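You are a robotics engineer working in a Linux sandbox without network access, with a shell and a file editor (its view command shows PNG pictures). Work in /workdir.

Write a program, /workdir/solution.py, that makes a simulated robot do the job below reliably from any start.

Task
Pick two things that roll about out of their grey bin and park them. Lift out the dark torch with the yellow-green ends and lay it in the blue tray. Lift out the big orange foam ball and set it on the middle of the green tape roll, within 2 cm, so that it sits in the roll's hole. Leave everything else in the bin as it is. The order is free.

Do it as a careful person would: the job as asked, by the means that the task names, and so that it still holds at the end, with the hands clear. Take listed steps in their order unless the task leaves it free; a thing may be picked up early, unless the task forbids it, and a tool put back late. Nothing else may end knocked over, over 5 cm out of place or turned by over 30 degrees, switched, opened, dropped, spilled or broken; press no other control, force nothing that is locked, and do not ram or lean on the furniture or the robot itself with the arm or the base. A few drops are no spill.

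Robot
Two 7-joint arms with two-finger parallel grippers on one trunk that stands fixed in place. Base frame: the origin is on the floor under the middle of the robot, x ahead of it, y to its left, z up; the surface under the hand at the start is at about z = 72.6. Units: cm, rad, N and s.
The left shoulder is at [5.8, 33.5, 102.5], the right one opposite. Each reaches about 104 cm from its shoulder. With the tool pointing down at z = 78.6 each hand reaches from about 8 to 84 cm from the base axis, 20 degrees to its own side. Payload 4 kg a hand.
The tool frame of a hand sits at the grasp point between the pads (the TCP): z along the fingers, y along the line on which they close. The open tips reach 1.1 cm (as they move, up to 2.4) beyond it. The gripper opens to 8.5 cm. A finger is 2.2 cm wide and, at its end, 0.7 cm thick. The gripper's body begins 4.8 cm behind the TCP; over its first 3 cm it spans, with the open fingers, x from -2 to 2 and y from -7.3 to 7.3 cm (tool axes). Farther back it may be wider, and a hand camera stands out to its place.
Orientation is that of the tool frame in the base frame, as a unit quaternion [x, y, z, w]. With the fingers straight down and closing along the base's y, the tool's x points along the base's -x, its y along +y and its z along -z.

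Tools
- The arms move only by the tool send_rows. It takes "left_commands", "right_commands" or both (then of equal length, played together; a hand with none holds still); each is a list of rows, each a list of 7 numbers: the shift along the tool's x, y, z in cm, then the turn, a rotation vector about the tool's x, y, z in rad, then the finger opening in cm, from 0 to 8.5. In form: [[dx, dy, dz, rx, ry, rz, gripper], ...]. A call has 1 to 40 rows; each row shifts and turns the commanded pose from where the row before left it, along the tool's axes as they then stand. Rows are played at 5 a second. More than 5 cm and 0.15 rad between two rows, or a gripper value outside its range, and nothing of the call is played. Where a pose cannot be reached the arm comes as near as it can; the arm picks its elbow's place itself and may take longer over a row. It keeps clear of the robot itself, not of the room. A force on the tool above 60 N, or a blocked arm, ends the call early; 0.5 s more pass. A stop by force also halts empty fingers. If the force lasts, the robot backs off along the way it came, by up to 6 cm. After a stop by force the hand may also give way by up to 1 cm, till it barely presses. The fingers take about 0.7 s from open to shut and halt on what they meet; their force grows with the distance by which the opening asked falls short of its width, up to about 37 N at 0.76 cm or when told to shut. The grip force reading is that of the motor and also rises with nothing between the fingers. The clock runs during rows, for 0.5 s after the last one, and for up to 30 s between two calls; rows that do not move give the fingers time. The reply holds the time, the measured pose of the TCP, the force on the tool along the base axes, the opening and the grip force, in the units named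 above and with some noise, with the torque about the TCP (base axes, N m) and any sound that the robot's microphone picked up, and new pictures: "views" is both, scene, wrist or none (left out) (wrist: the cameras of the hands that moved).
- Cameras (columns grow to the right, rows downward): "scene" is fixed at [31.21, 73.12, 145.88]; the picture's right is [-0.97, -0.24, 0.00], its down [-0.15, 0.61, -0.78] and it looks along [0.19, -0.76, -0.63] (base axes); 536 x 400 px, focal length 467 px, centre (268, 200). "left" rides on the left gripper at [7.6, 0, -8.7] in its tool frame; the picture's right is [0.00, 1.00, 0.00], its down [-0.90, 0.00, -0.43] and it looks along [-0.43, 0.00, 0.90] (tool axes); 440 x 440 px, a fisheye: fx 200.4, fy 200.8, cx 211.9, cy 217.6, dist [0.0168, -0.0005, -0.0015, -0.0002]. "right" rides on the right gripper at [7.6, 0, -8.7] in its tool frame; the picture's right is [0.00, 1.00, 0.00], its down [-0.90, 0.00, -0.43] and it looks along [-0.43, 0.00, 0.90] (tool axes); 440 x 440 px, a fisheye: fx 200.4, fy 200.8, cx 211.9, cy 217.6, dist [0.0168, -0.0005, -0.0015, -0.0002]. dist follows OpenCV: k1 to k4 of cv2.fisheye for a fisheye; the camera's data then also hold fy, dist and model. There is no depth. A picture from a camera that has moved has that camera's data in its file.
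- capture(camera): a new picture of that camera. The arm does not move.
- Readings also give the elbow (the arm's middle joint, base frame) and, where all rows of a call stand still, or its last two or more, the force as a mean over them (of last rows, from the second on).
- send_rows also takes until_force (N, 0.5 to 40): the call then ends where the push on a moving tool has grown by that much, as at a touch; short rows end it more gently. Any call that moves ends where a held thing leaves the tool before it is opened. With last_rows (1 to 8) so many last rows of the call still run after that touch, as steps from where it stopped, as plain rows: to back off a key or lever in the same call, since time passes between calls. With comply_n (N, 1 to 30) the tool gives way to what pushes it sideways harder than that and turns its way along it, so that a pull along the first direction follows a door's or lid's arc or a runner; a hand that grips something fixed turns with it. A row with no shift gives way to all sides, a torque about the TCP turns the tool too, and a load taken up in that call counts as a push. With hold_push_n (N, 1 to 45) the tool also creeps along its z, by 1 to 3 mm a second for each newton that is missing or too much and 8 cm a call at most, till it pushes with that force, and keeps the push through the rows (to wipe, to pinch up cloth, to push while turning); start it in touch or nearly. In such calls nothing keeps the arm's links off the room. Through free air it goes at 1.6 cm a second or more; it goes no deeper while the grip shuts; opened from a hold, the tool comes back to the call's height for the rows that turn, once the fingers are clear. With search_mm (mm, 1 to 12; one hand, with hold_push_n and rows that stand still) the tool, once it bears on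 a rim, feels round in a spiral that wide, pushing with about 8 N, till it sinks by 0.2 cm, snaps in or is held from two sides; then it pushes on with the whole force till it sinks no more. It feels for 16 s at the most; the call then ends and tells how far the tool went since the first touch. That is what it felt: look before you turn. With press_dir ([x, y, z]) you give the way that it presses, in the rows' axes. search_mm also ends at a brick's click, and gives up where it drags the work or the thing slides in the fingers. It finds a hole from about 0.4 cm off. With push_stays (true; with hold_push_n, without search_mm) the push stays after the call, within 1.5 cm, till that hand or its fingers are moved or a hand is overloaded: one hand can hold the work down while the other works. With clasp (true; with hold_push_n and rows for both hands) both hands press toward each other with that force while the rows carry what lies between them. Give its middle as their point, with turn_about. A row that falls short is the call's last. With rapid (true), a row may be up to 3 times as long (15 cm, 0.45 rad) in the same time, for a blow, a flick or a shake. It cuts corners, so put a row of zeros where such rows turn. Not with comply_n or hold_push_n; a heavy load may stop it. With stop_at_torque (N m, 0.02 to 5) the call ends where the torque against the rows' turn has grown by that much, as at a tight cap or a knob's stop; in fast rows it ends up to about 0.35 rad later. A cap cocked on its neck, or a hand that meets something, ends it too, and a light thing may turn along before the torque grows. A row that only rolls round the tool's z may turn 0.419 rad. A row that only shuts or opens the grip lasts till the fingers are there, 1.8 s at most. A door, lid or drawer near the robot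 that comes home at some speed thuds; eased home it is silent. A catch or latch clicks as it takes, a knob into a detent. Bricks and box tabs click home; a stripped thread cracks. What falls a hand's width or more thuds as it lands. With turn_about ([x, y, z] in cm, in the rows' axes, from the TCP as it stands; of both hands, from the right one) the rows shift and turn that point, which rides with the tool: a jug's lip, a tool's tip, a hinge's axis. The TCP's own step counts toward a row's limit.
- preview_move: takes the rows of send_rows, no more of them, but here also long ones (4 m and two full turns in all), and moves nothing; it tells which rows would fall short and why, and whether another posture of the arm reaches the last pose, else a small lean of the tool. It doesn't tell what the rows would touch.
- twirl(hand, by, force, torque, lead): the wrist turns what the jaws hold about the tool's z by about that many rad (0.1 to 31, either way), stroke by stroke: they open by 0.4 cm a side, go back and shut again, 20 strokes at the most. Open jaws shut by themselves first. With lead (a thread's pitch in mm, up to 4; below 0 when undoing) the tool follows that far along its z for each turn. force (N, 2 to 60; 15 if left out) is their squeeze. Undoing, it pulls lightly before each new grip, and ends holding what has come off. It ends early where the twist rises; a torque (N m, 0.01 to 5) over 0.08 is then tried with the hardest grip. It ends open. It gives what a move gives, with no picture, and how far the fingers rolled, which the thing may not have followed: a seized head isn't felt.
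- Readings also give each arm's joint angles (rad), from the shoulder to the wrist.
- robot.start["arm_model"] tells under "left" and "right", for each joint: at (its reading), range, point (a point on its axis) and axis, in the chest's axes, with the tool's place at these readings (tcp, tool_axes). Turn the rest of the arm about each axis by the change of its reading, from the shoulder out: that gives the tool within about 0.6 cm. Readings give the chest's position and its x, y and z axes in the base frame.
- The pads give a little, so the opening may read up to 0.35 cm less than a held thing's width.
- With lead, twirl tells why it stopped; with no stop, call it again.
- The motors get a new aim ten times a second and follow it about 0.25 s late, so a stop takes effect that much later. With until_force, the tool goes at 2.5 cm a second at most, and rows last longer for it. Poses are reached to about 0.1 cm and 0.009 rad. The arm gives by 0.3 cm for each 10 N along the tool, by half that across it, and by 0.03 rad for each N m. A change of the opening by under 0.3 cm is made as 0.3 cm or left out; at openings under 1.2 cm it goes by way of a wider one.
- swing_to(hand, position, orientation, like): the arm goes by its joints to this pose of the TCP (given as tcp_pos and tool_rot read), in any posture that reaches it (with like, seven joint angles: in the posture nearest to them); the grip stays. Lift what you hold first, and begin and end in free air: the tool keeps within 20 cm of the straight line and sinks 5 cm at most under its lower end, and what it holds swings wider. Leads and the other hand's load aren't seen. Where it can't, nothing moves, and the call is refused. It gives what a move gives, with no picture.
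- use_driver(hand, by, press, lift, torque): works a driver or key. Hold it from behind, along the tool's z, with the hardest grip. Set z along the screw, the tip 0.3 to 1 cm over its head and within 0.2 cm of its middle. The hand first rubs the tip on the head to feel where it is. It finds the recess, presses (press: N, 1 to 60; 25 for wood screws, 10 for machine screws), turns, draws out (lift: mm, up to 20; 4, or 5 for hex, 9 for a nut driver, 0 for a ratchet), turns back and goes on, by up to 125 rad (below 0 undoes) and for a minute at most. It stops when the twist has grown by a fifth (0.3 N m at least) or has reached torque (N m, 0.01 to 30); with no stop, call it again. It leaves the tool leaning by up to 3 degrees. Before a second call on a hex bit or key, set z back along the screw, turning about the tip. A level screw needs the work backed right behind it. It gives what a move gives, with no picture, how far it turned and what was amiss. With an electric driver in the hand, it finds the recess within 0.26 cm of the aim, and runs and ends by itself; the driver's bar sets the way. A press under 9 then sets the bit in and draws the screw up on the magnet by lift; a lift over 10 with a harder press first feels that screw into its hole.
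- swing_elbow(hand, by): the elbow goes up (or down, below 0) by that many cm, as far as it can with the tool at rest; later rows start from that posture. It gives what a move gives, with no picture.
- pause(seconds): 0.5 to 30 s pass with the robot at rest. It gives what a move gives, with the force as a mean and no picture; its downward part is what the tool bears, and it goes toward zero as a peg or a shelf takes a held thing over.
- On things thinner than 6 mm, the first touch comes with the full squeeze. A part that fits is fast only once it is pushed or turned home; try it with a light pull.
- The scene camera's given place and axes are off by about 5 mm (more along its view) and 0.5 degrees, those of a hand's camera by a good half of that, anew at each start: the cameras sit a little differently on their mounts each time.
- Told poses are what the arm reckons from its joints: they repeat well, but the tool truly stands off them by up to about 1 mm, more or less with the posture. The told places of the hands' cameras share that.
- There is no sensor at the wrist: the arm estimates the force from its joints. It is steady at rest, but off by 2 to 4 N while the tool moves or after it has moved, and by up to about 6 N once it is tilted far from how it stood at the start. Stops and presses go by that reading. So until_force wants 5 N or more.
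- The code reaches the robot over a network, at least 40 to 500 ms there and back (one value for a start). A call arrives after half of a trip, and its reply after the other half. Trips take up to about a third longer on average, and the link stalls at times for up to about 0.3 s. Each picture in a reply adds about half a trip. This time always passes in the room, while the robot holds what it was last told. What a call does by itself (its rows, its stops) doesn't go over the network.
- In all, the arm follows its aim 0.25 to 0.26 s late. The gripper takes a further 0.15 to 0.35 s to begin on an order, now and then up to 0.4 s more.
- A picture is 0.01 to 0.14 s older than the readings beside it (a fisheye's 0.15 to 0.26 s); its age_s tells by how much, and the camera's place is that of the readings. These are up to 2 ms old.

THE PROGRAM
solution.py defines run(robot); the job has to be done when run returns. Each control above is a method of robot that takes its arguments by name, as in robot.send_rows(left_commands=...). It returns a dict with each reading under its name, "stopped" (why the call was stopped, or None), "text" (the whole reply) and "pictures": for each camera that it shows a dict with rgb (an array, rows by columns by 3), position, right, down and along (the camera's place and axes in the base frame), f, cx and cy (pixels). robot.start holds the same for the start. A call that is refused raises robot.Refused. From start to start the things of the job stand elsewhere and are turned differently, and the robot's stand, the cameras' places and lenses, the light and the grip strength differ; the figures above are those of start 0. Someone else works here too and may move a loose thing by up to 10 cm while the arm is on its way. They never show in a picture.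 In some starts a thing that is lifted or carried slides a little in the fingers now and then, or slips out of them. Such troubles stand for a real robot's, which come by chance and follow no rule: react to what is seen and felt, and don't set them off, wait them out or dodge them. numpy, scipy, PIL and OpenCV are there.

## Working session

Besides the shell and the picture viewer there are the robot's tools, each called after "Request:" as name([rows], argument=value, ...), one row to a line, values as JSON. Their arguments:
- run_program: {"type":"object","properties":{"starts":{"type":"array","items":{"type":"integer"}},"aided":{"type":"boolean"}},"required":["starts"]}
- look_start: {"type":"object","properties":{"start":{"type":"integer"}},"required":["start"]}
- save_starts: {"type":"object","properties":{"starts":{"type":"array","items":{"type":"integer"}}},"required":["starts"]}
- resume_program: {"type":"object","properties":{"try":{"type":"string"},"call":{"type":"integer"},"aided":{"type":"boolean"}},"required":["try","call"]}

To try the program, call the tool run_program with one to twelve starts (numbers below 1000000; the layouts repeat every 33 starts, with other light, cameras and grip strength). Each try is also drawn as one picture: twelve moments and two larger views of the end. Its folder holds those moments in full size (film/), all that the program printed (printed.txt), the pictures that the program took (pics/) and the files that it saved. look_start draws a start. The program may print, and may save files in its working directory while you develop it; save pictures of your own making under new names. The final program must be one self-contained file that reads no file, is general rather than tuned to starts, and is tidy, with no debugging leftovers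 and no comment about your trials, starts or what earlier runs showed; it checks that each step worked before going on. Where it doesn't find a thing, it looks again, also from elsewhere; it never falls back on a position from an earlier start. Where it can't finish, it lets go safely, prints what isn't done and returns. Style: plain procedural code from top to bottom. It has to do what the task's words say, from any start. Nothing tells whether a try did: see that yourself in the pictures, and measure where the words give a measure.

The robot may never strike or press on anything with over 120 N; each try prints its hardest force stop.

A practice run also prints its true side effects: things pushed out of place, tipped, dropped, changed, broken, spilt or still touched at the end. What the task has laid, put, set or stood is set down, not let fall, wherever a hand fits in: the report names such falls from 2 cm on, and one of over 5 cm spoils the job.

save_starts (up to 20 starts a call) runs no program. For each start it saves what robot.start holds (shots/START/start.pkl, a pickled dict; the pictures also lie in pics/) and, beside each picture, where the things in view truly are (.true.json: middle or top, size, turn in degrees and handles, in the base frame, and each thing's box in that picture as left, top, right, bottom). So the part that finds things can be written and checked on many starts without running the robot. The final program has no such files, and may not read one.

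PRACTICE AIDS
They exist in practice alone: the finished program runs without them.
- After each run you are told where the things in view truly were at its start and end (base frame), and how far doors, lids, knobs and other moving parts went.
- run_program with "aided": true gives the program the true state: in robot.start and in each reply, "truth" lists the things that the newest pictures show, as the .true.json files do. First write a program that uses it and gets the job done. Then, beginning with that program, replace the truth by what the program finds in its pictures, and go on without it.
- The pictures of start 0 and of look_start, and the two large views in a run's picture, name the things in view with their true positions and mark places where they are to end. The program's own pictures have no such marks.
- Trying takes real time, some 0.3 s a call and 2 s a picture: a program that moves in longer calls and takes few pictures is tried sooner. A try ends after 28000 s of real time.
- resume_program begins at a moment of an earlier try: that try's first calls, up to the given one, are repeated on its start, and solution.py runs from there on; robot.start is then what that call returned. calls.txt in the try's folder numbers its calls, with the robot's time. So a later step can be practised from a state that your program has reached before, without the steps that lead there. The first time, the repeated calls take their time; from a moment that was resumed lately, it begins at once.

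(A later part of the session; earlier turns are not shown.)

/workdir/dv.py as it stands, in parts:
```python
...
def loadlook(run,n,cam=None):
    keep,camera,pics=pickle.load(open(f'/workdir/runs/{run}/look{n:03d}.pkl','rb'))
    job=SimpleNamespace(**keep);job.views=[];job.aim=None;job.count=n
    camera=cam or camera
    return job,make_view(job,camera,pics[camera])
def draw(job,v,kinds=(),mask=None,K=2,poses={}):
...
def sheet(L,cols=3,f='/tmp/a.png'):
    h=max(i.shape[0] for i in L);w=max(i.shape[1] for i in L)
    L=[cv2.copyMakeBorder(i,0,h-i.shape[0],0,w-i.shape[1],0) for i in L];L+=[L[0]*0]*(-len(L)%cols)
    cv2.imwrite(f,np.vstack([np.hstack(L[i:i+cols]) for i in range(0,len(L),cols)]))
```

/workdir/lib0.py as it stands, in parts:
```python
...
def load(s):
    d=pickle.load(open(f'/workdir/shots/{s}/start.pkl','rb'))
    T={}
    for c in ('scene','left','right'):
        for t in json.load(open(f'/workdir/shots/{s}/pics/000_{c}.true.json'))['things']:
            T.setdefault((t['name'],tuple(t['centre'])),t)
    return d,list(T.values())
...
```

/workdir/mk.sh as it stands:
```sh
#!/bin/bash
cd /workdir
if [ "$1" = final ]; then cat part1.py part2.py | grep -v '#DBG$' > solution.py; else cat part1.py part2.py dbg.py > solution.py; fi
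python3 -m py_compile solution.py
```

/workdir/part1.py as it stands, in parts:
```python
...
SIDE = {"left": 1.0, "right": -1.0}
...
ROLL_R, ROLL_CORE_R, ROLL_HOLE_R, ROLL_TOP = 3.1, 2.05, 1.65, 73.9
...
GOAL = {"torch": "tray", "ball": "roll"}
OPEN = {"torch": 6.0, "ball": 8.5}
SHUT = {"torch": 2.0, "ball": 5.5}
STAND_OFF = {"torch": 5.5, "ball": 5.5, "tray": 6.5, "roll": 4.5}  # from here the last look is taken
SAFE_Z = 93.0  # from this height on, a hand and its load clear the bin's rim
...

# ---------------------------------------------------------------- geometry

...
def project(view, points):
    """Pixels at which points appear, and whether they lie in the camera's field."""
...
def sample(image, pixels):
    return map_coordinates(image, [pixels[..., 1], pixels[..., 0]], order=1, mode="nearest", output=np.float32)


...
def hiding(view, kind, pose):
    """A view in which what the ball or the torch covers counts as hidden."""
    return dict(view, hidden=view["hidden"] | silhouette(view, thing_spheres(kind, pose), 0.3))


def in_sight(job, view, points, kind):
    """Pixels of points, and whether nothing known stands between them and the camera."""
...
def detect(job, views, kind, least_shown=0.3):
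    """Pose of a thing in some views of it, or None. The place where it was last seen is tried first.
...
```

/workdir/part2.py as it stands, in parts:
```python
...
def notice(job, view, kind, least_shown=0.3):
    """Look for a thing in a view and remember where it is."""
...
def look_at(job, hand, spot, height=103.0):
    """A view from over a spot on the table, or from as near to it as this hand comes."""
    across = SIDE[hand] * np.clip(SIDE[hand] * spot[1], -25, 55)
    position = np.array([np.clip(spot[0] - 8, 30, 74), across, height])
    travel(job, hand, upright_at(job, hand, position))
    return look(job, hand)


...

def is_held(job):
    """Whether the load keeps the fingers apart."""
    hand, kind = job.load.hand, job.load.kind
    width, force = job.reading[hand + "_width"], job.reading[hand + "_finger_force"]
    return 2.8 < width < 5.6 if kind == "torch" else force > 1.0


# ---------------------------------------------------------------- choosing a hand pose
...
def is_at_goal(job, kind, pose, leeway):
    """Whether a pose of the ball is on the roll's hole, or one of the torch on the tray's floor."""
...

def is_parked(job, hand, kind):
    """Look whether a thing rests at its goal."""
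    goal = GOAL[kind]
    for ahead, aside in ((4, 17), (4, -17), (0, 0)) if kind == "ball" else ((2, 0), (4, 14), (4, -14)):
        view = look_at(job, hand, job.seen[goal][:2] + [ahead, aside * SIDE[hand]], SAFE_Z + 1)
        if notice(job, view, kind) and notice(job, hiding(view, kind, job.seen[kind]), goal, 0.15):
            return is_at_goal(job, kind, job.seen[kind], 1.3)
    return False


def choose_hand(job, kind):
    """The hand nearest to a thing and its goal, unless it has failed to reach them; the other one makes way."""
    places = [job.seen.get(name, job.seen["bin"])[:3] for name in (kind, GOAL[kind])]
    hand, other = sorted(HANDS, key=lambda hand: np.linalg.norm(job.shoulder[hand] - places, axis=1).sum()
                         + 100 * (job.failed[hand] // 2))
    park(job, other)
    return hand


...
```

View /tmp/a.png

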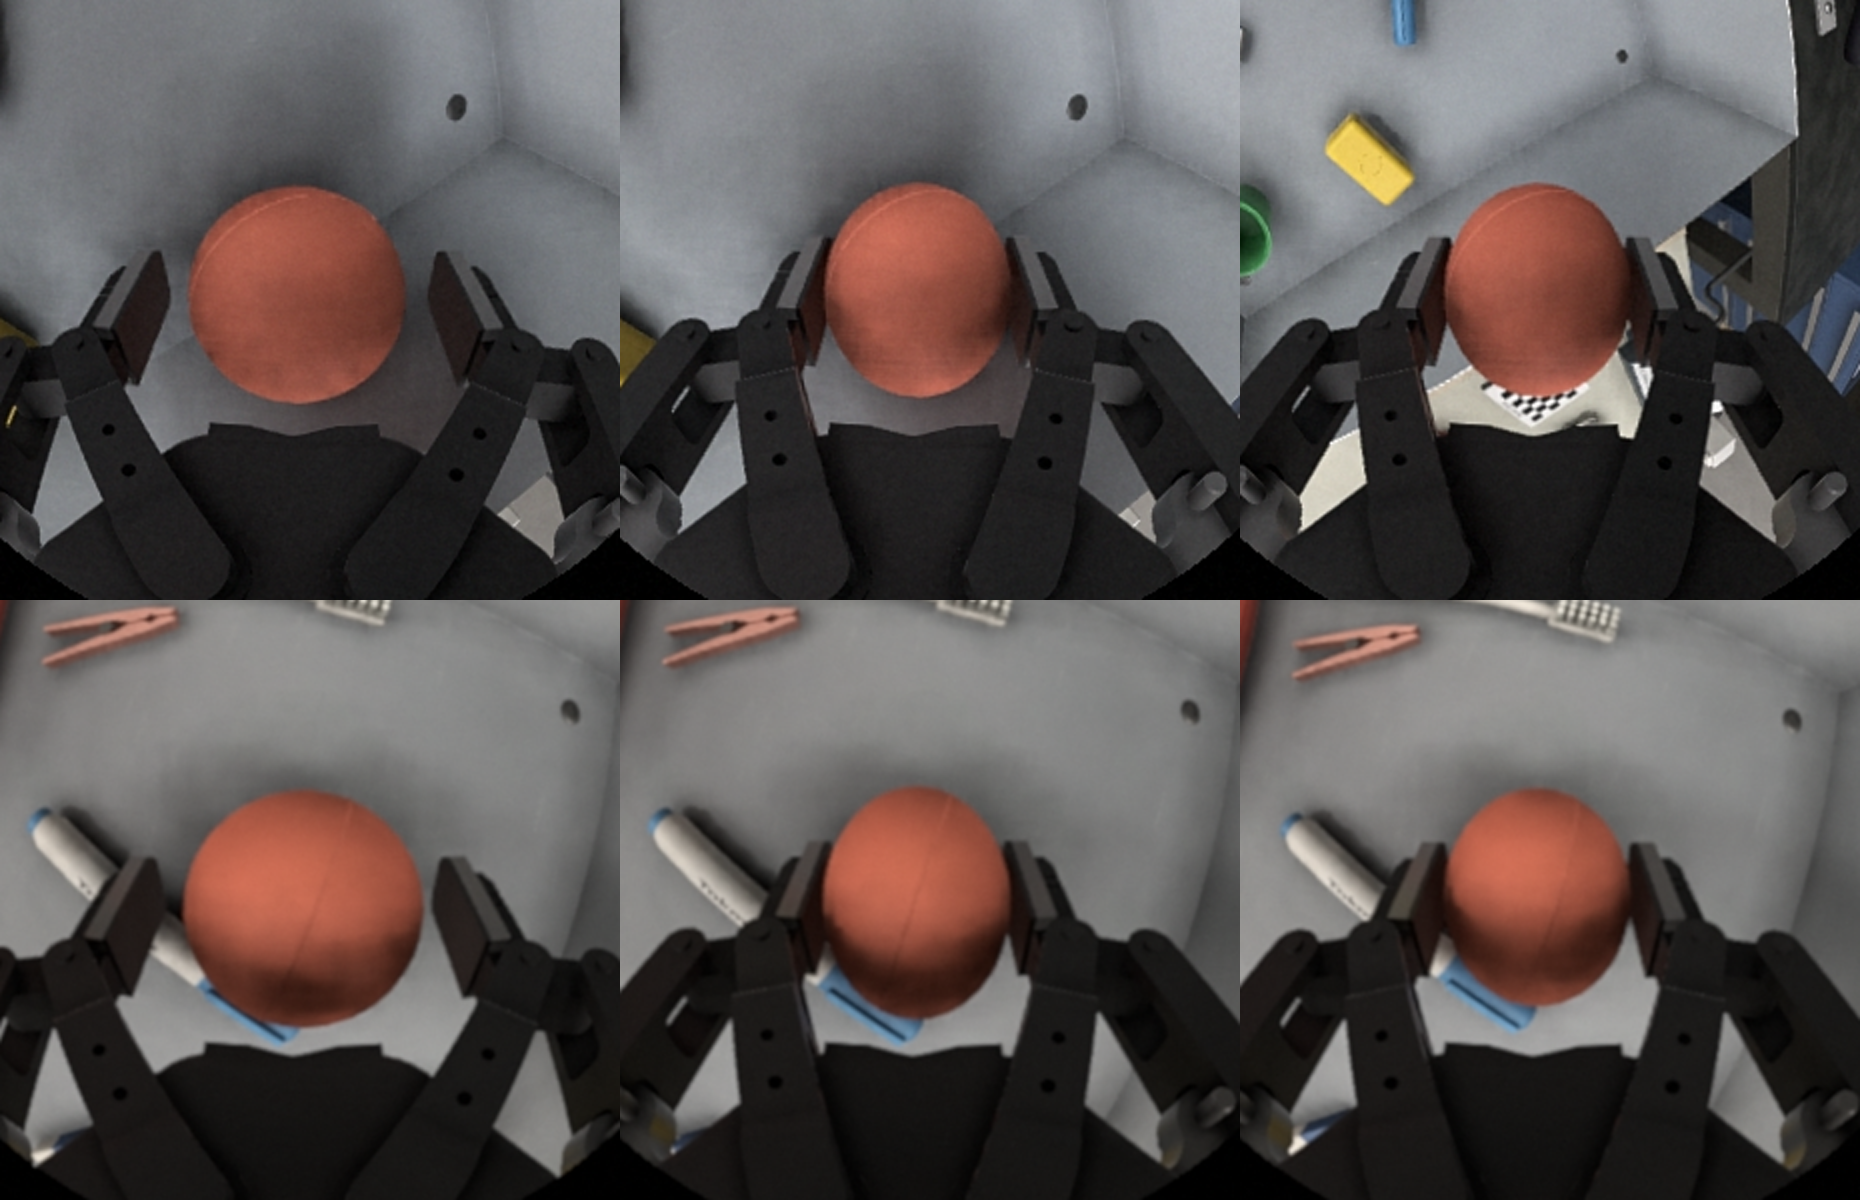

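```bash
cd /workdir && cat > solution.py <<'EOF'
import numpy as np
from scipy.spatial.transform import Rotation
def run(robot):
    r=robot.pause(seconds=0.5)
    R=Rotation.from_quat(r['right_tool_rot']).as_matrix()
    up=(R.T@[0,0,0.5]).tolist()
    def row(d,g): return list(d)+[0,0,0,g]
    def wf(r): return '%.2f/%.1f%s'%(r['right_width'],r['right_finger_force'],'!' if r['stopped'] else '')
    def ball():
        c=robot.capture(camera='right')
        b=[t for t in c['truth'] if t['name']=='big foam ball'][0]['centre']
        return np.round((np.array(b)-r['right_tcp_pos'])@R,1)
    for g in (6.2,5.9,5.0,4.5,4.0,3.0,0.0,5.5):
        p0=np.array(r['right_tcp_pos'])
        o=[g,ball()]
        r=robot.send_rows(right_commands=[row([0,0,0],x) for x in (7.5,6.8,g,g)]);o.append(wf(r))
        for i in range(4): r=robot.pause(seconds=0.5);o.append(wf(r))
        o.append(ball())
        r=robot.send_rows(right_commands=[row(up,g)]*3);o.append('up');o.append(wf(r))
        for i in range(4): r=robot.pause(seconds=0.5);o.append(wf(r))
        o.append(ball())
        d=R.T@(p0-r['right_tcp_pos'])/3
        r=robot.send_rows(right_commands=[row(d.tolist(),g)]*3);o.append(wf(r))
        r=robot.send_rows(right_commands=[row([0,0,0],x) for x in (max(g,5.5)+.4,7,8.5,8.5)])
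        b=ball();r=robot.send_rows(right_commands=[row(((b-[0,0,.1])/2).tolist(),8.5)]*2)
        print(*o)
EOF
```

```text
(no output)
```

Request:
resume_program(try="005_start1", call=70, aided=true)

```text
start 1: the program ran to its end; ended at 256 s after 137 calls; force stops 0; side effects: none; picture: runs/006_start1/film.png
truly, at the start (base frame, cm): torch middle [70.7, 18.0, 75.3], turned -4.0 degrees; sorting tray middle [35.7, 25.4, 74.0], turned 179.0 degrees; big foam ball middle [91.8, -15.4, 76.3], turned 54.0 degrees; insulating tape middle [43.4, -30.5, 72.9], turned 76.0 degrees; pill bottle lid middle [58.3, 9.5, 77.7], turned 110.0 degrees; toy block middle [58.4, 18.2, 74.5], turned -62.0 degrees; stacking cup middle [62.0, -13.0, 75.1], turned -90.0 degrees; pill bottle middle [58.3, 9.5, 75.5], turned 110.0 degrees; long toy block middle [72.5, -14.5, 74.5], turned -75.0 degrees; sleeved eraser middle [66.5, -1.5, 73.6], turned -40.0 degrees; long toy block middle [58.0, -49.0, 73.5], turned -65.0 degrees
truly, at the end (base frame, cm): torch middle [35.5, 25.5, 74.7], turned -80.0 degrees; sorting tray middle [35.7, 25.4, 74.0], turned 179.0 degrees; big foam ball middle [84.6, -7.4, 76.3], turned 13.0 degrees; insulating tape middle [43.4, -30.5, 72.9], turned 76.0 degrees; marker cap middle [78.9, -7.2, 73.9], turned 158.0 degrees; marker middle [80.9, -2.5, 73.7], turned 158.0 degrees; peg jaw middle [90.3, 1.9, 73.4], turned to -0.0 degrees (shut 0.0, open 22.0); clothes peg middle [91.0, 2.4, 73.4], turned -65.0 degrees; toothbrush middle [94.0, -0.5, 73.7], turned -87.0 degrees; long toy block middle [72.5, -14.5, 74.5], turned -75.0 degrees; sleeved eraser middle [66.5, -1.5, 73.6], turned -40.0 degrees; tape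 measure middle [86.5, 11.9, 74.9], turned -10.0 degrees; tape measure tab middle [89.8, 12.2, 74.8], slid to -0.0 (shut 0.0, open 11.0); stacking cup middle [62.0, -13.0, 75.1], turned -90.0 degrees; small pale toy block middle [86.7, 20.1, 74.3], turned -82.0 degrees; small eraser middle [83.4, 20.3, 73.7], turned -86.0 degrees
truly, parts that move: kitchen scale tare button slides from 0 (shut) to 2 (open) mm: -0 at the start, -0 to -0 on the way, -0 at the end; peg jaw turns from 0 (shut) to 22 (open) degrees: -0 at the start, -0 to -0 on the way, -0 at the end; tape measure tab slides from 0 (shut) to 110 (open) mm: -0 at the start, -0 to -0 on the way, -0 at the end
6.2 [-0.2  0.2  0. ] 6.08/2.6 6.08/1.8 6.08/1.6 6.08/1.3 6.08/1.6 [-0.1 -0.1  0.2] up 6.08/1.5 6.08/1.3 6.08/1.5 6.08/1.9 6.08/1.4 [-0.1 -0.   0.2] 6.08/1.6
5.9 [ 0.  -0.1  0.1] 5.80/3.4 5.80/3.3 5.80/3.2 5.80/3.7 5.80/2.8 [-0.  -0.   0.3] up 5.76/3.3 5.80/2.7 5.76/3.4 5.80/3.4 5.80/3.2 [ 0.  -0.1  0.3] 5.80/3.1
5.0 [0.  0.  0.2] 5.24/7.2 5.24/7.2 5.24/7.6 5.24/7.4 5.24/7.6 [ 0.1 -0.   0.5] up 5.24/6.9 5.24/8.0 5.24/7.0 5.24/7.4 5.24/7.6 [-0.  -0.1  0.4] 5.24/7.0
4.5 [-0.   0.1  0.1] 4.81/14.0 4.88/13.3 4.88/12.8 4.88/12.6 4.88/12.7 [ 0.  -0.1  0.5] up 4.88/12.9 4.88/12.5 4.88/13.0 4.88/13.0 4.88/12.6 [-0.  -0.1  0.5] 4.88/13.2
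4.0 [0.1 0.1 0. ] 4.68/17.6 4.61/19.7 4.61/20.5 4.61/20.5 4.61/19.7 [ 0.1 -0.   0.5] up 4.61/19.5 4.61/20.0 4.61/19.9 4.61/20.4 4.61/19.9 [ 0.1 -0.   0.5] 4.61/20.1
3.0 [ 0.  -0.   0.1] 4.45/30.5 4.39/30.2 4.39/30.9 4.39/31.0 4.39/30.8 [ 0.  -0.1  0.6] up 4.39/31.1 4.39/30.4 4.39/31.0 4.39/30.2 4.39/30.6 [ 0.  -0.1  0.6] 4.39/31.0
0.0 [-0.  -0.   0.2] 4.45/27.6 4.45/27.1 4.45/27.1 4.45/27.3 4.45/27.1 [-0.  -0.1  0.6] up 4.45/27.0 4.45/27.4 4.45/27.3 4.45/27.2 4.45/26.7 [ 0.  -0.1  0.6] 4.45/27.2
5.5 [-0.   0.   0.1] 5.27/19.7 5.20/17.1 5.44/0.3 5.60/4.2 5.60/4.2 [ 0.  -0.   0.6] up 5.60/4.2 5.60/4.3 5.60/4.0 5.60/4.4 5.60/3.6 [-0.1 -0.1  0.6] 5.60/4.2
```

```bash
cd /workdir && ./mk.sh && python3 - <<'EOF'
from dv import *
L=[]
for run,n in (('005_start0',22),('005_start1',50),('005_start1',51),('005_start1',52),('005_start1',53),('005_start1',48)):
    j,v=loadlook(run,n)
    v=hiding(v,'ball',np.array([*j.truth['big foam ball']['centre'],0,0]))
    t=np.array([*j.truth['insulating tape']['centre'][:2],73.9,0,0])
    im=draw(j,v,['roll'],'roll',K=5,poses={'roll':t})
    c=(project(v,t[:3])[0]*5).astype(int)
    L.append(im[max(c[1]-250,0):c[1]+250,max(c[0]-250,0):c[0]+250])
sheet(L)
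EOF
```

```text
(no output)
```

View /tmp/a.png

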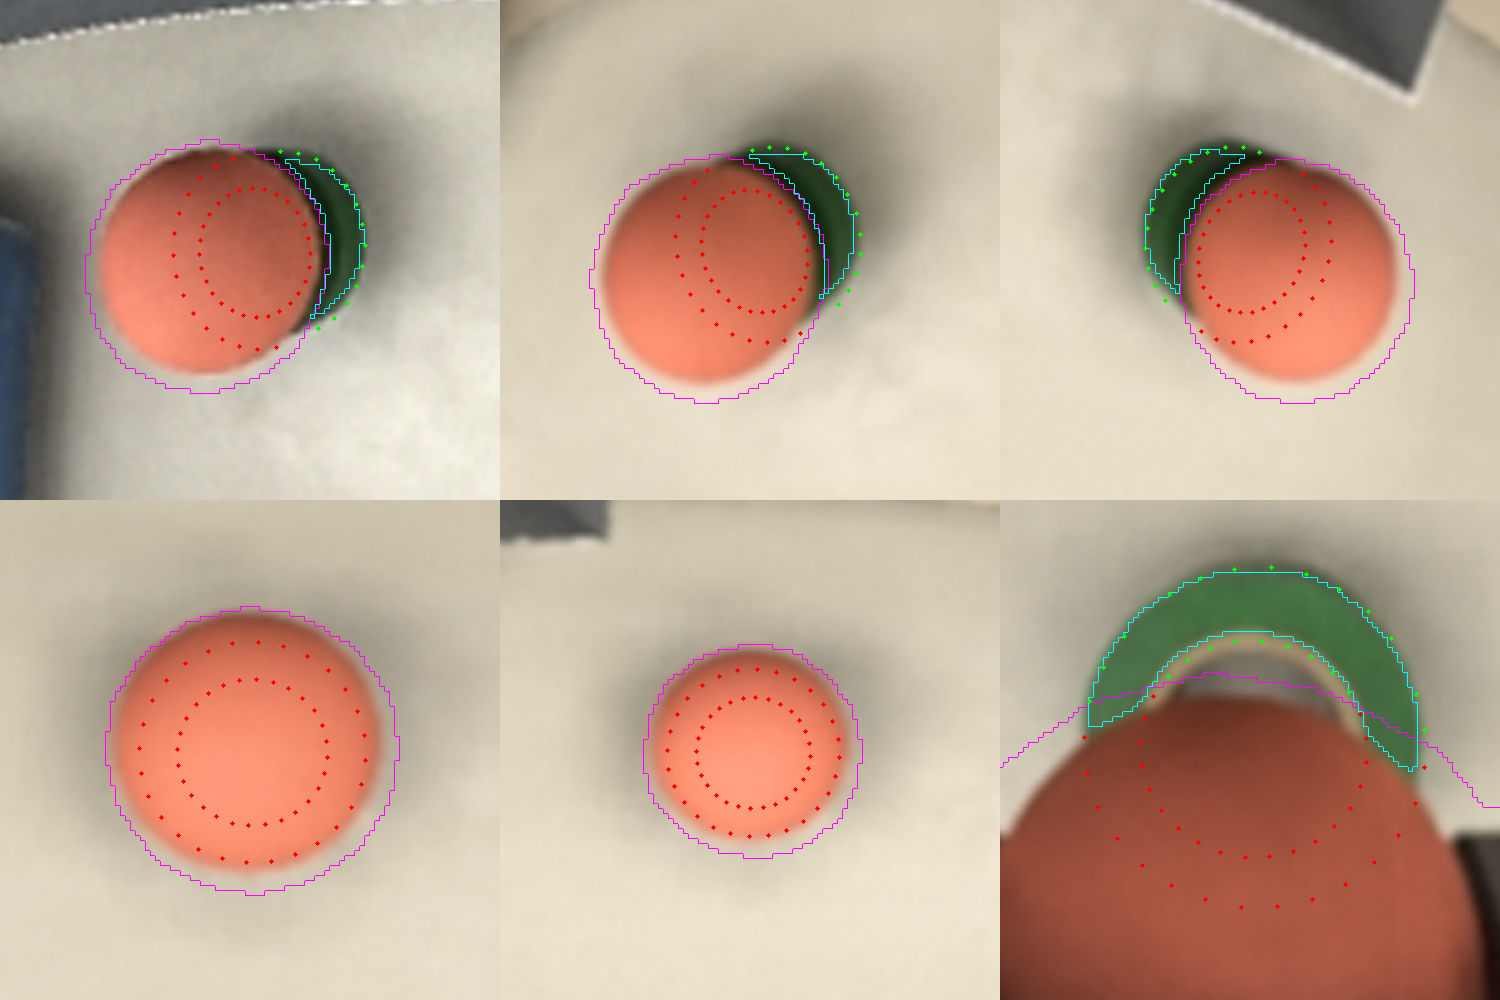

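```bash
cd /workdir && cat > ed.py <<'EOF'
class F:
    def __init__(s,n): s.n=n; s.p=open(n).read()
    def rep(s,a,b,cnt=1):
        assert a in s.p, a
        s.p=s.p.replace(a,b) if cnt==0 else s.p.replace(a,b,cnt); s.save()
    def between(s,a,b,new):
        i=s.p.index(a); j=s.p.index(b,i) if b else len(s.p)
        s.p=s.p[:i]+new+s.p[j:]; s.save()
    def save(s): open(s.n,'w').write(s.p)
EOF
python3 - <<'EOF'
from ed import F
a=F('part1.py');b=F('part2.py')
a.rep('SHUT = {"torch": 2.0, "ball": 5.5}','SHUT = {"torch": 2.0, "ball": 4.0}')
b.between('def is_held(','# ------','''def is_held(job):
    """Whether the load keeps the fingers apart."""
    hand = job.load.hand
    return 2.8 < job.reading[hand + "_width"] < 5.8 and job.reading[hand + "_finger_force"] > 3.0


''')
b.between('def is_parked(','def choose_hand','''def shows_roll_wall(job, view):
    """Whether the roll's green wall shows where the roll was last seen, as it does beside a seated ball."""
    roll = job.seen["roll"]
    eye = view["position"] - roll[:3]
    turn = np.arctan2(eye[1], eye[0]) + np.linspace(-0.8, 0.8, 15)
    wall = roll[:3] + np.column_stack([ROLL_R * np.cos(turn), ROLL_R * np.sin(turn), np.full(15, -1.0)])
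    pixels, clear = in_sight(job, view, wall, "roll")
    green = (view["hue"] > 75) & (view["hue"] < 180) & (view["saturation"] > 0.17)
    return (clear & (sample(green.astype(np.uint8), pixels) > 0.5)).sum() >= max(4, clear.sum() / 2)


def is_parked(job, hand, kind):
    """Look whether a thing rests at its goal. A goal that does not show is forgotten, to be searched for anew."""
    goal = GOAL[kind]
    for ahead, aside in ((4, 18), (4, -18), (-12, 12)) if kind == "ball" else ((2, 0), (4, 14), (4, -14)):
        view = look_at(job, hand, job.seen[goal][:2] + [ahead, aside * SIDE[hand]], SAFE_Z + 1)
        if notice(job, view, kind):
            view = hiding(view, kind, job.seen[kind])
            if goal == "roll" and shows_roll_wall(job, view) or notice(job, view, goal):
                return is_at_goal(job, kind, job.seen[kind], 1.3)
    del job.seen[goal]
    return False


''')
EOF
./mk.sh && python3 - <<'EOF'
from dv import *
for run,n in (('005_start0',22),('005_start1',50),('005_start1',51),('005_start1',52),('005_start1',53),('005_start1',54)):
    j,v=loadlook(run,n)
    v=hiding(v,'ball',detect(j,[v],'ball'))
    print(n,shows_roll_wall(j,v))
EOF
```

```text
22 True
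50 True
51 True
52 False
53 False
54 True
```

Request:
run_program(starts=[1,2,3,4,5,6], aided=true)

```text
start 1: the program ran to its end; ended at 126 s after 79 calls; force stops 0; side effects: none; picture: runs/007_start1/film.png
truly, at the start (base frame, cm): torch middle [70.7, 18.0, 75.3], turned -4.0 degrees; sorting tray middle [35.7, 25.4, 74.0], turned 179.0 degrees; big foam ball middle [91.8, -15.4, 76.3], turned 54.0 degrees; insulating tape middle [43.4, -30.5, 72.9], turned 76.0 degrees; pill bottle lid middle [58.3, 9.5, 77.7], turned 110.0 degrees; toy block middle [58.4, 18.2, 74.5], turned -62.0 degrees; stacking cup middle [62.0, -13.0, 75.1], turned -90.0 degrees; pill bottle middle [58.3, 9.5, 75.5], turned 110.0 degrees; long toy block middle [72.5, -14.5, 74.5], turned -75.0 degrees; sleeved eraser middle [66.5, -1.5, 73.6], turned -40.0 degrees; long toy block middle [58.0, -49.0, 73.5], turned -65.0 degrees
truly, at the end (base frame, cm): torch middle [35.4, 25.5, 74.7], turned -80.0 degrees; sorting tray middle [35.7, 25.4, 74.0], turned 179.0 degrees; big foam ball middle [43.4, -30.4, 76.7], turned 39.0 degrees; insulating tape middle [43.4, -30.4, 72.9], turned 76.0 degrees; clip box middle [55.5, -57.2, 73.3], turned -10.0 degrees; long toy block middle [58.0, -49.0, 73.5], turned -65.0 degrees; kitchen scale tare button middle [56.4, -77.0, 73.9], slid to -0.0 (shut 0.0, open 0.2); torch button middle [35.2, 23.2, 76.7], slid to -0.0 (shut 0.0, open 0.2); kitchen scale middle [65.0, -71.5, 72.9], turned -90.0 degrees
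truly, parts that move: kitchen scale tare button slides from 0 (shut) to 2 (open) mm: -0 at the start, -0 to -0 on the way, -0 at the end; torch button slides from 0 (shut) to 2 (open) mm: -0 at the start, -0 to -0 on the way, -0 at the end; tape measure tab slides from 0 (shut) to 110 (open) mm: -0 at the start, -0 to -0 on the way, -0 at the end; peg jaw turns from 0 (shut) to 22 (open) degrees: -0 at the start, -0 to -0 on the way, -0 at the end
Done: the torch rests at the tray.
Done: the ball rests at the roll.

start 2: the program ran to its end; ended at 126 s after 79 calls; force stops 0; side effects: none; picture: runs/007_start2/film.png
truly, at the start (base frame, cm): torch middle [70.7, 23.0, 75.3], turned -4.0 degrees; sorting tray middle [37.5, 15.7, 74.0], turned 11.0 degrees; big foam ball middle [89.2, -9.9, 76.3], turned 153.0 degrees; insulating tape middle [37.2, -19.4, 72.9], turned -43.0 degrees; stacking cup middle [62.0, -8.0, 75.1], turned -90.0 degrees; long toy block middle [58.0, -44.0, 73.5], turned -65.0 degrees; long toy block middle [72.5, -9.5, 74.5], turned -75.0 degrees; clip box middle [55.5, -52.2, 73.3], turned -10.0 degrees; eraser middle [61.2, 92.4, 73.8], turned -10.0 degrees; sleeved eraser middle [66.5, 3.5, 73.6], turned -40.0 degrees; checker board middle [72.5, -45.0, 72.5], turned -86.0 degrees; felt pen cap middle [57.7, 97.3, 73.7], turned 172.0 degrees
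truly, at the end (base frame, cm): torch middle [37.0, 15.8, 74.7], turned -69.0 degrees; sorting tray middle [37.5, 15.7, 74.0], turned 12.0 degrees; big foam ball middle [37.1, -19.3, 76.7], turned 160.0 degrees; insulating tape middle [37.1, -19.3, 72.9], turned -43.0 degrees; clip box middle [55.5, -52.2, 73.3], turned -10.0 degrees; long toy block middle [58.0, -44.0, 73.5], turned -65.0 degrees; kitchen scale tare button middle [56.4, -72.0, 73.9], slid to -0.0 (shut 0.0, open 0.2); kitchen scale middle [65.0, -66.5, 72.9], turned -90.0 degrees
truly, parts that move: kitchen scale tare button slides from 0 (shut) to 2 (open) mm: -0 at the start, -0 to -0 on the way, -0 at the end; torch button slides from 0 (shut) to 2 (open) mm: -0 at the start, -0 to -0 on the way, -0 at the end; tape measure tab slides from 0 (shut) to 110 (open) mm: -0 at the start, -0 to -0 on the way, -0 at the end; peg jaw turns from 0 (shut) to 22 (open) degrees: -0 at the start, -0 to -0 on the way, -0 at the end
Done: the torch rests at the tray.
Done: the ball rests at the roll.

start 3: the program ran to its end; ended at 146 s after 79 calls; force stops 0; side effects: none; picture: runs/007_start3/film.png
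truly, at the start (base frame, cm): torch middle [70.7, 18.0, 75.3], turned -4.0 degrees; sorting tray middle [35.4, 19.6, 74.0], turned 20.0 degrees; big foam ball middle [86.3, -13.7, 76.3], turned -119.0 degrees; insulating tape middle [41.1, -26.0, 72.9], turned 53.0 degrees; stacking cup middle [62.0, -13.0, 75.1], turned -90.0 degrees; pill bottle lid middle [58.3, 9.5, 77.7], turned 110.0 degrees; toy block middle [58.4, 18.2, 74.5], turned -62.0 degrees; long toy block middle [72.5, -14.5, 74.5], turned -75.0 degrees; pill bottle middle [58.3, 9.5, 75.5], turned 110.0 degrees; long toy block middle [58.0, -49.0, 73.5], turned -65.0 degrees; sleeved eraser middle [66.5, -1.5, 73.6], turned -40.0 degrees; marker cap middle [78.9, -7.2, 73.9], turned 158.0 degrees; clip box middle [55.5, -57.2, 73.3], turned -10.0 degrees; checker board middle [72.5, -50.0, 72.5], turned -86.0 degrees; marker middle [80.9, -2.5, 73.7], turned 158.0 degrees
truly, at the end (base frame, cm): torch middle [34.8, 19.6, 74.7], turned -61.0 degrees; sorting tray middle [35.4, 19.6, 74.0], turned 20.0 degrees; big foam ball middle [41.1, -26.0, 76.7], turned -162.0 degrees; insulating tape middle [41.1, -26.0, 72.9], turned 53.0 degrees; clip box middle [55.5, -57.2, 73.3], turned -10.0 degrees; long toy block middle [58.0, -49.0, 73.5], turned -65.0 degrees; kitchen scale tare button middle [56.4, -77.0, 73.9], slid to -0.0 (shut 0.0, open 0.2); kitchen scale middle [65.0, -71.5, 72.9], turned -90.0 degrees
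truly, parts that move: kitchen scale tare button slides from 0 (shut) to 2 (open) mm: -0 at the start, -0 to -0 on the way, -0 at the end; torch button slides from 0 (shut) to 2 (open) mm: -0 at the start, -0 to -0 on the way, -0 at the end; tape measure tab slides from 0 (shut) to 110 (open) mm: -0 at the start, -0 to -0 on the way, -0 at the end; peg jaw turns from 0 (shut) to 22 (open) degrees: -0 at the start, -0 to -0 on the way, -0 at the end
Done: the torch rests at the tray.
Done: the ball rests at the roll.

start 4: the program ran to its end; ended at 136 s after 79 calls; force stops 0; side effects: none; picture: runs/007_start4/film.png
truly, at the start (base frame, cm): torch middle [65.7, 18.0, 75.3], turned -4.0 degrees; sorting tray middle [32.5, 29.0, 74.0], turned 90.0 degrees; big foam ball middle [82.8, -17.2, 76.3], turned 31.0 degrees; insulating tape middle [27.6, -34.5, 72.9], turned 180.0 degrees; pill bottle lid middle [53.3, 9.5, 77.7], turned 110.0 degrees; toy block middle [53.4, 18.2, 74.5], turned -62.0 degrees; pill bottle middle [53.3, 9.5, 75.5], turned 110.0 degrees; torch button middle [67.8, 17.2, 77.3], slid to -0.0 (shut 0.0, open 0.2); stacking cup middle [57.0, -13.0, 75.1], turned -90.0 degrees; long toy block middle [67.5, -14.5, 74.5], turned -75.0 degrees; sleeved eraser middle [61.5, -1.5, 73.6], turned -40.0 degrees; long toy block middle [53.0, -49.0, 73.5], turned -65.0 degrees; small eraser middle [78.4, 20.3, 73.7], turned -86.0 degrees; tape measure middle [81.6, 11.9, 74.9], turned -10.0 degrees; small pale toy block middle [81.7, 20.1, 74.3], turned -82.0 degrees; marker cap middle [73.9, -7.2, 73.9], turned 158.0 degrees
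truly, at the end (base frame, cm): torch middle [32.2, 28.9, 74.7], turned 40.0 degrees; sorting tray middle [32.5, 29.0, 74.0], turned 90.0 degrees; big foam ball middle [27.6, -34.5, 76.7], turned -60.0 degrees; insulating tape middle [27.6, -34.5, 72.9], turned 180.0 degrees; clip box middle [50.5, -57.2, 73.3], turned -10.0 degrees; long toy block middle [53.0, -49.0, 73.5], turned -65.0 degrees; torch button middle [34.2, 29.8, 76.7], slid to -0.0 (shut 0.0, open 0.2); kitchen scale tare button middle [51.4, -77.0, 73.9], slid to -0.0 (shut 0.0, open 0.2); kitchen scale middle [60.0, -71.5, 72.9], turned -90.0 degrees; checker board middle [67.5, -50.0, 72.5], turned -86.0 degrees
truly, parts that move: torch button slides from 0 (shut) to 2 (open) mm: -0 at the start, -0 to -0 on the way, -0 at the end; kitchen scale tare button slides from 0 (shut) to 2 (open) mm: -0 at the start, -0 to -0 on the way, -0 at the end; tape measure tab slides from 0 (shut) to 110 (open) mm: -0 at the start, -0 to -0 on the way, -0 at the end; peg jaw turns from 0 (shut) to 22 (open) degrees: -0 at the start, -0 to -0 on the way, -0 at the end
Done: the torch rests at the tray.
Done: the ball rests at the roll.

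start 5: the program ran to its end; ended at 130 s after 79 calls; force stops 0; side effects: none; picture: runs/007_start5/film.png
truly, at the start (base frame, cm): torch middle [70.7, 23.0, 75.3], turned -4.0 degrees; sorting tray middle [35.5, 30.2, 74.0], turned -158.0 degrees; big foam ball middle [85.9, -12.4, 76.3], turned 6.0 degrees; insulating tape middle [41.2, -25.9, 72.9], turned -3.0 degrees; pill bottle lid middle [58.3, 14.5, 77.7], turned 110.0 degrees; toy block middle [58.4, 23.2, 74.5], turned -62.0 degrees; pill bottle middle [58.3, 14.5, 75.5], turned 110.0 degrees; stacking cup middle [62.0, -8.0, 75.1], turned -90.0 degrees; long toy block middle [72.5, -9.5, 74.5], turned -75.0 degrees; sleeved eraser middle [66.5, 3.5, 73.6], turned -40.0 degrees; long toy block middle [58.0, -44.0, 73.5], turned -65.0 degrees; marker cap middle [78.9, -2.2, 73.9], turned 158.0 degrees; clip box middle [55.5, -52.2, 73.3], turned -10.0 degrees; small eraser middle [83.4, 25.3, 73.7], turned -86.0 degrees; checker board middle [72.5, -45.0, 72.5], turned -86.0 degrees; tape measure middle [86.5, 16.9, 74.9], turned -10.0 degrees
truly, at the end (base frame, cm): torch middle [35.3, 30.4, 74.7], turned -59.0 degrees; sorting tray middle [35.8, 30.3, 74.0], turned -158.0 degrees; big foam ball middle [41.2, -25.9, 76.7], turned -67.0 degrees; insulating tape middle [41.2, -25.9, 72.9], turned -3.0 degrees; clip box middle [55.5, -52.2, 73.3], turned -10.0 degrees; long toy block middle [58.0, -44.0, 73.5], turned -65.0 degrees; torch button middle [35.9, 28.2, 76.7], slid to -0.0 (shut 0.0, open 0.2); kitchen scale tare button middle [56.4, -72.0, 73.9], slid to -0.0 (shut 0.0, open 0.2); kitchen scale middle [65.0, -66.5, 72.9], turned -90.0 degrees
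truly, parts that move: kitchen scale tare button slides from 0 (shut) to 2 (open) mm: -0 at the start, -0 to -0 on the way, -0 at the end; torch button slides from 0 (shut) to 2 (open) mm: -0 at the start, -0 to -0 on the way, -0 at the end; tape measure tab slides from 0 (shut) to 110 (open) mm: -0 at the start, -0 to -0 on the way, -0 at the end; peg jaw turns from 0 (shut) to 22 (open) degrees: -0 at the start, -0 to -0 on the way, -0 at the end
Done: the torch rests at the tray.
Done: the ball rests at the roll.

start 6: the program ran to its end; ended at 146 s after 79 calls; force stops 0; side effects: none; picture: runs/007_start6/film.png
truly, at the start (base frame, cm): torch middle [65.7, 23.0, 75.3], turned -4.0 degrees; sorting tray middle [32.7, 13.0, 74.0], turned 106.0 degrees; big foam ball middle [75.6, -12.3, 76.3], turned 29.0 degrees; insulating tape middle [28.8, -24.2, 72.9], turned 109.0 degrees; pill bottle lid middle [53.3, 14.5, 77.7], turned 110.0 degrees; pill bottle middle [53.3, 14.5, 75.5], turned 110.0 degrees; toy block middle [53.4, 23.2, 74.5], turned -62.0 degrees; stacking cup middle [57.0, -8.0, 75.1], turned -90.0 degrees; torch button middle [67.8, 22.2, 77.3], slid to -0.0 (shut 0.0, open 0.2); long toy block middle [53.0, -44.0, 73.5], turned -65.0 degrees; long toy block middle [67.5, -9.5, 74.5], turned -75.0 degrees; sleeved eraser middle [61.5, 3.5, 73.6], turned -40.0 degrees; clip box middle [50.5, -52.2, 73.3], turned -10.0 degrees; checker board middle [67.5, -45.0, 72.5], turned -86.0 degrees; small eraser middle [78.4, 25.3, 73.7], turned -86.0 degrees; tape measure middle [81.5, 16.9, 74.9], turned -10.0 degrees
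truly, at the end (base frame, cm): torch middle [32.9, 12.7, 74.7], turned 46.0 degrees; sorting tray middle [32.7, 13.0, 74.0], turned 106.0 degrees; big foam ball middle [28.8, -24.2, 76.7], turned -54.0 degrees; insulating tape middle [28.8, -24.2, 72.9], turned 109.0 degrees; clip box middle [50.5, -52.2, 73.3], turned -10.0 degrees; long toy block middle [53.0, -44.0, 73.5], turned -65.0 degrees; kitchen scale tare button middle [51.4, -72.0, 73.9], slid to -0.0 (shut 0.0, open 0.2); kitchen scale middle [60.0, -66.5, 72.9], turned -90.0 degrees; checker board middle [67.5, -45.0, 72.5], turned -86.0 degrees; toy block middle [53.4, 23.2, 74.5], turned -62.0 degrees
truly, parts that move: torch button slides from 0 (shut) to 2 (open) mm: -0 at the start, -0 to -0 on the way, -0 at the end; kitchen scale tare button slides from 0 (shut) to 2 (open) mm: -0 at the start, -0 to -0 on the way, -0 at the end; tape measure tab slides from 0 (shut) to 110 (open) mm: -0 at the start, -0 to -0 on the way, -0 at the end; peg jaw turns from 0 (shut) to 22 (open) degrees: -0 at the start, -0 to -0 on the way, -0 at the end
Done: the torch rests at the tray.
Done: the ball rests at the roll.
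```

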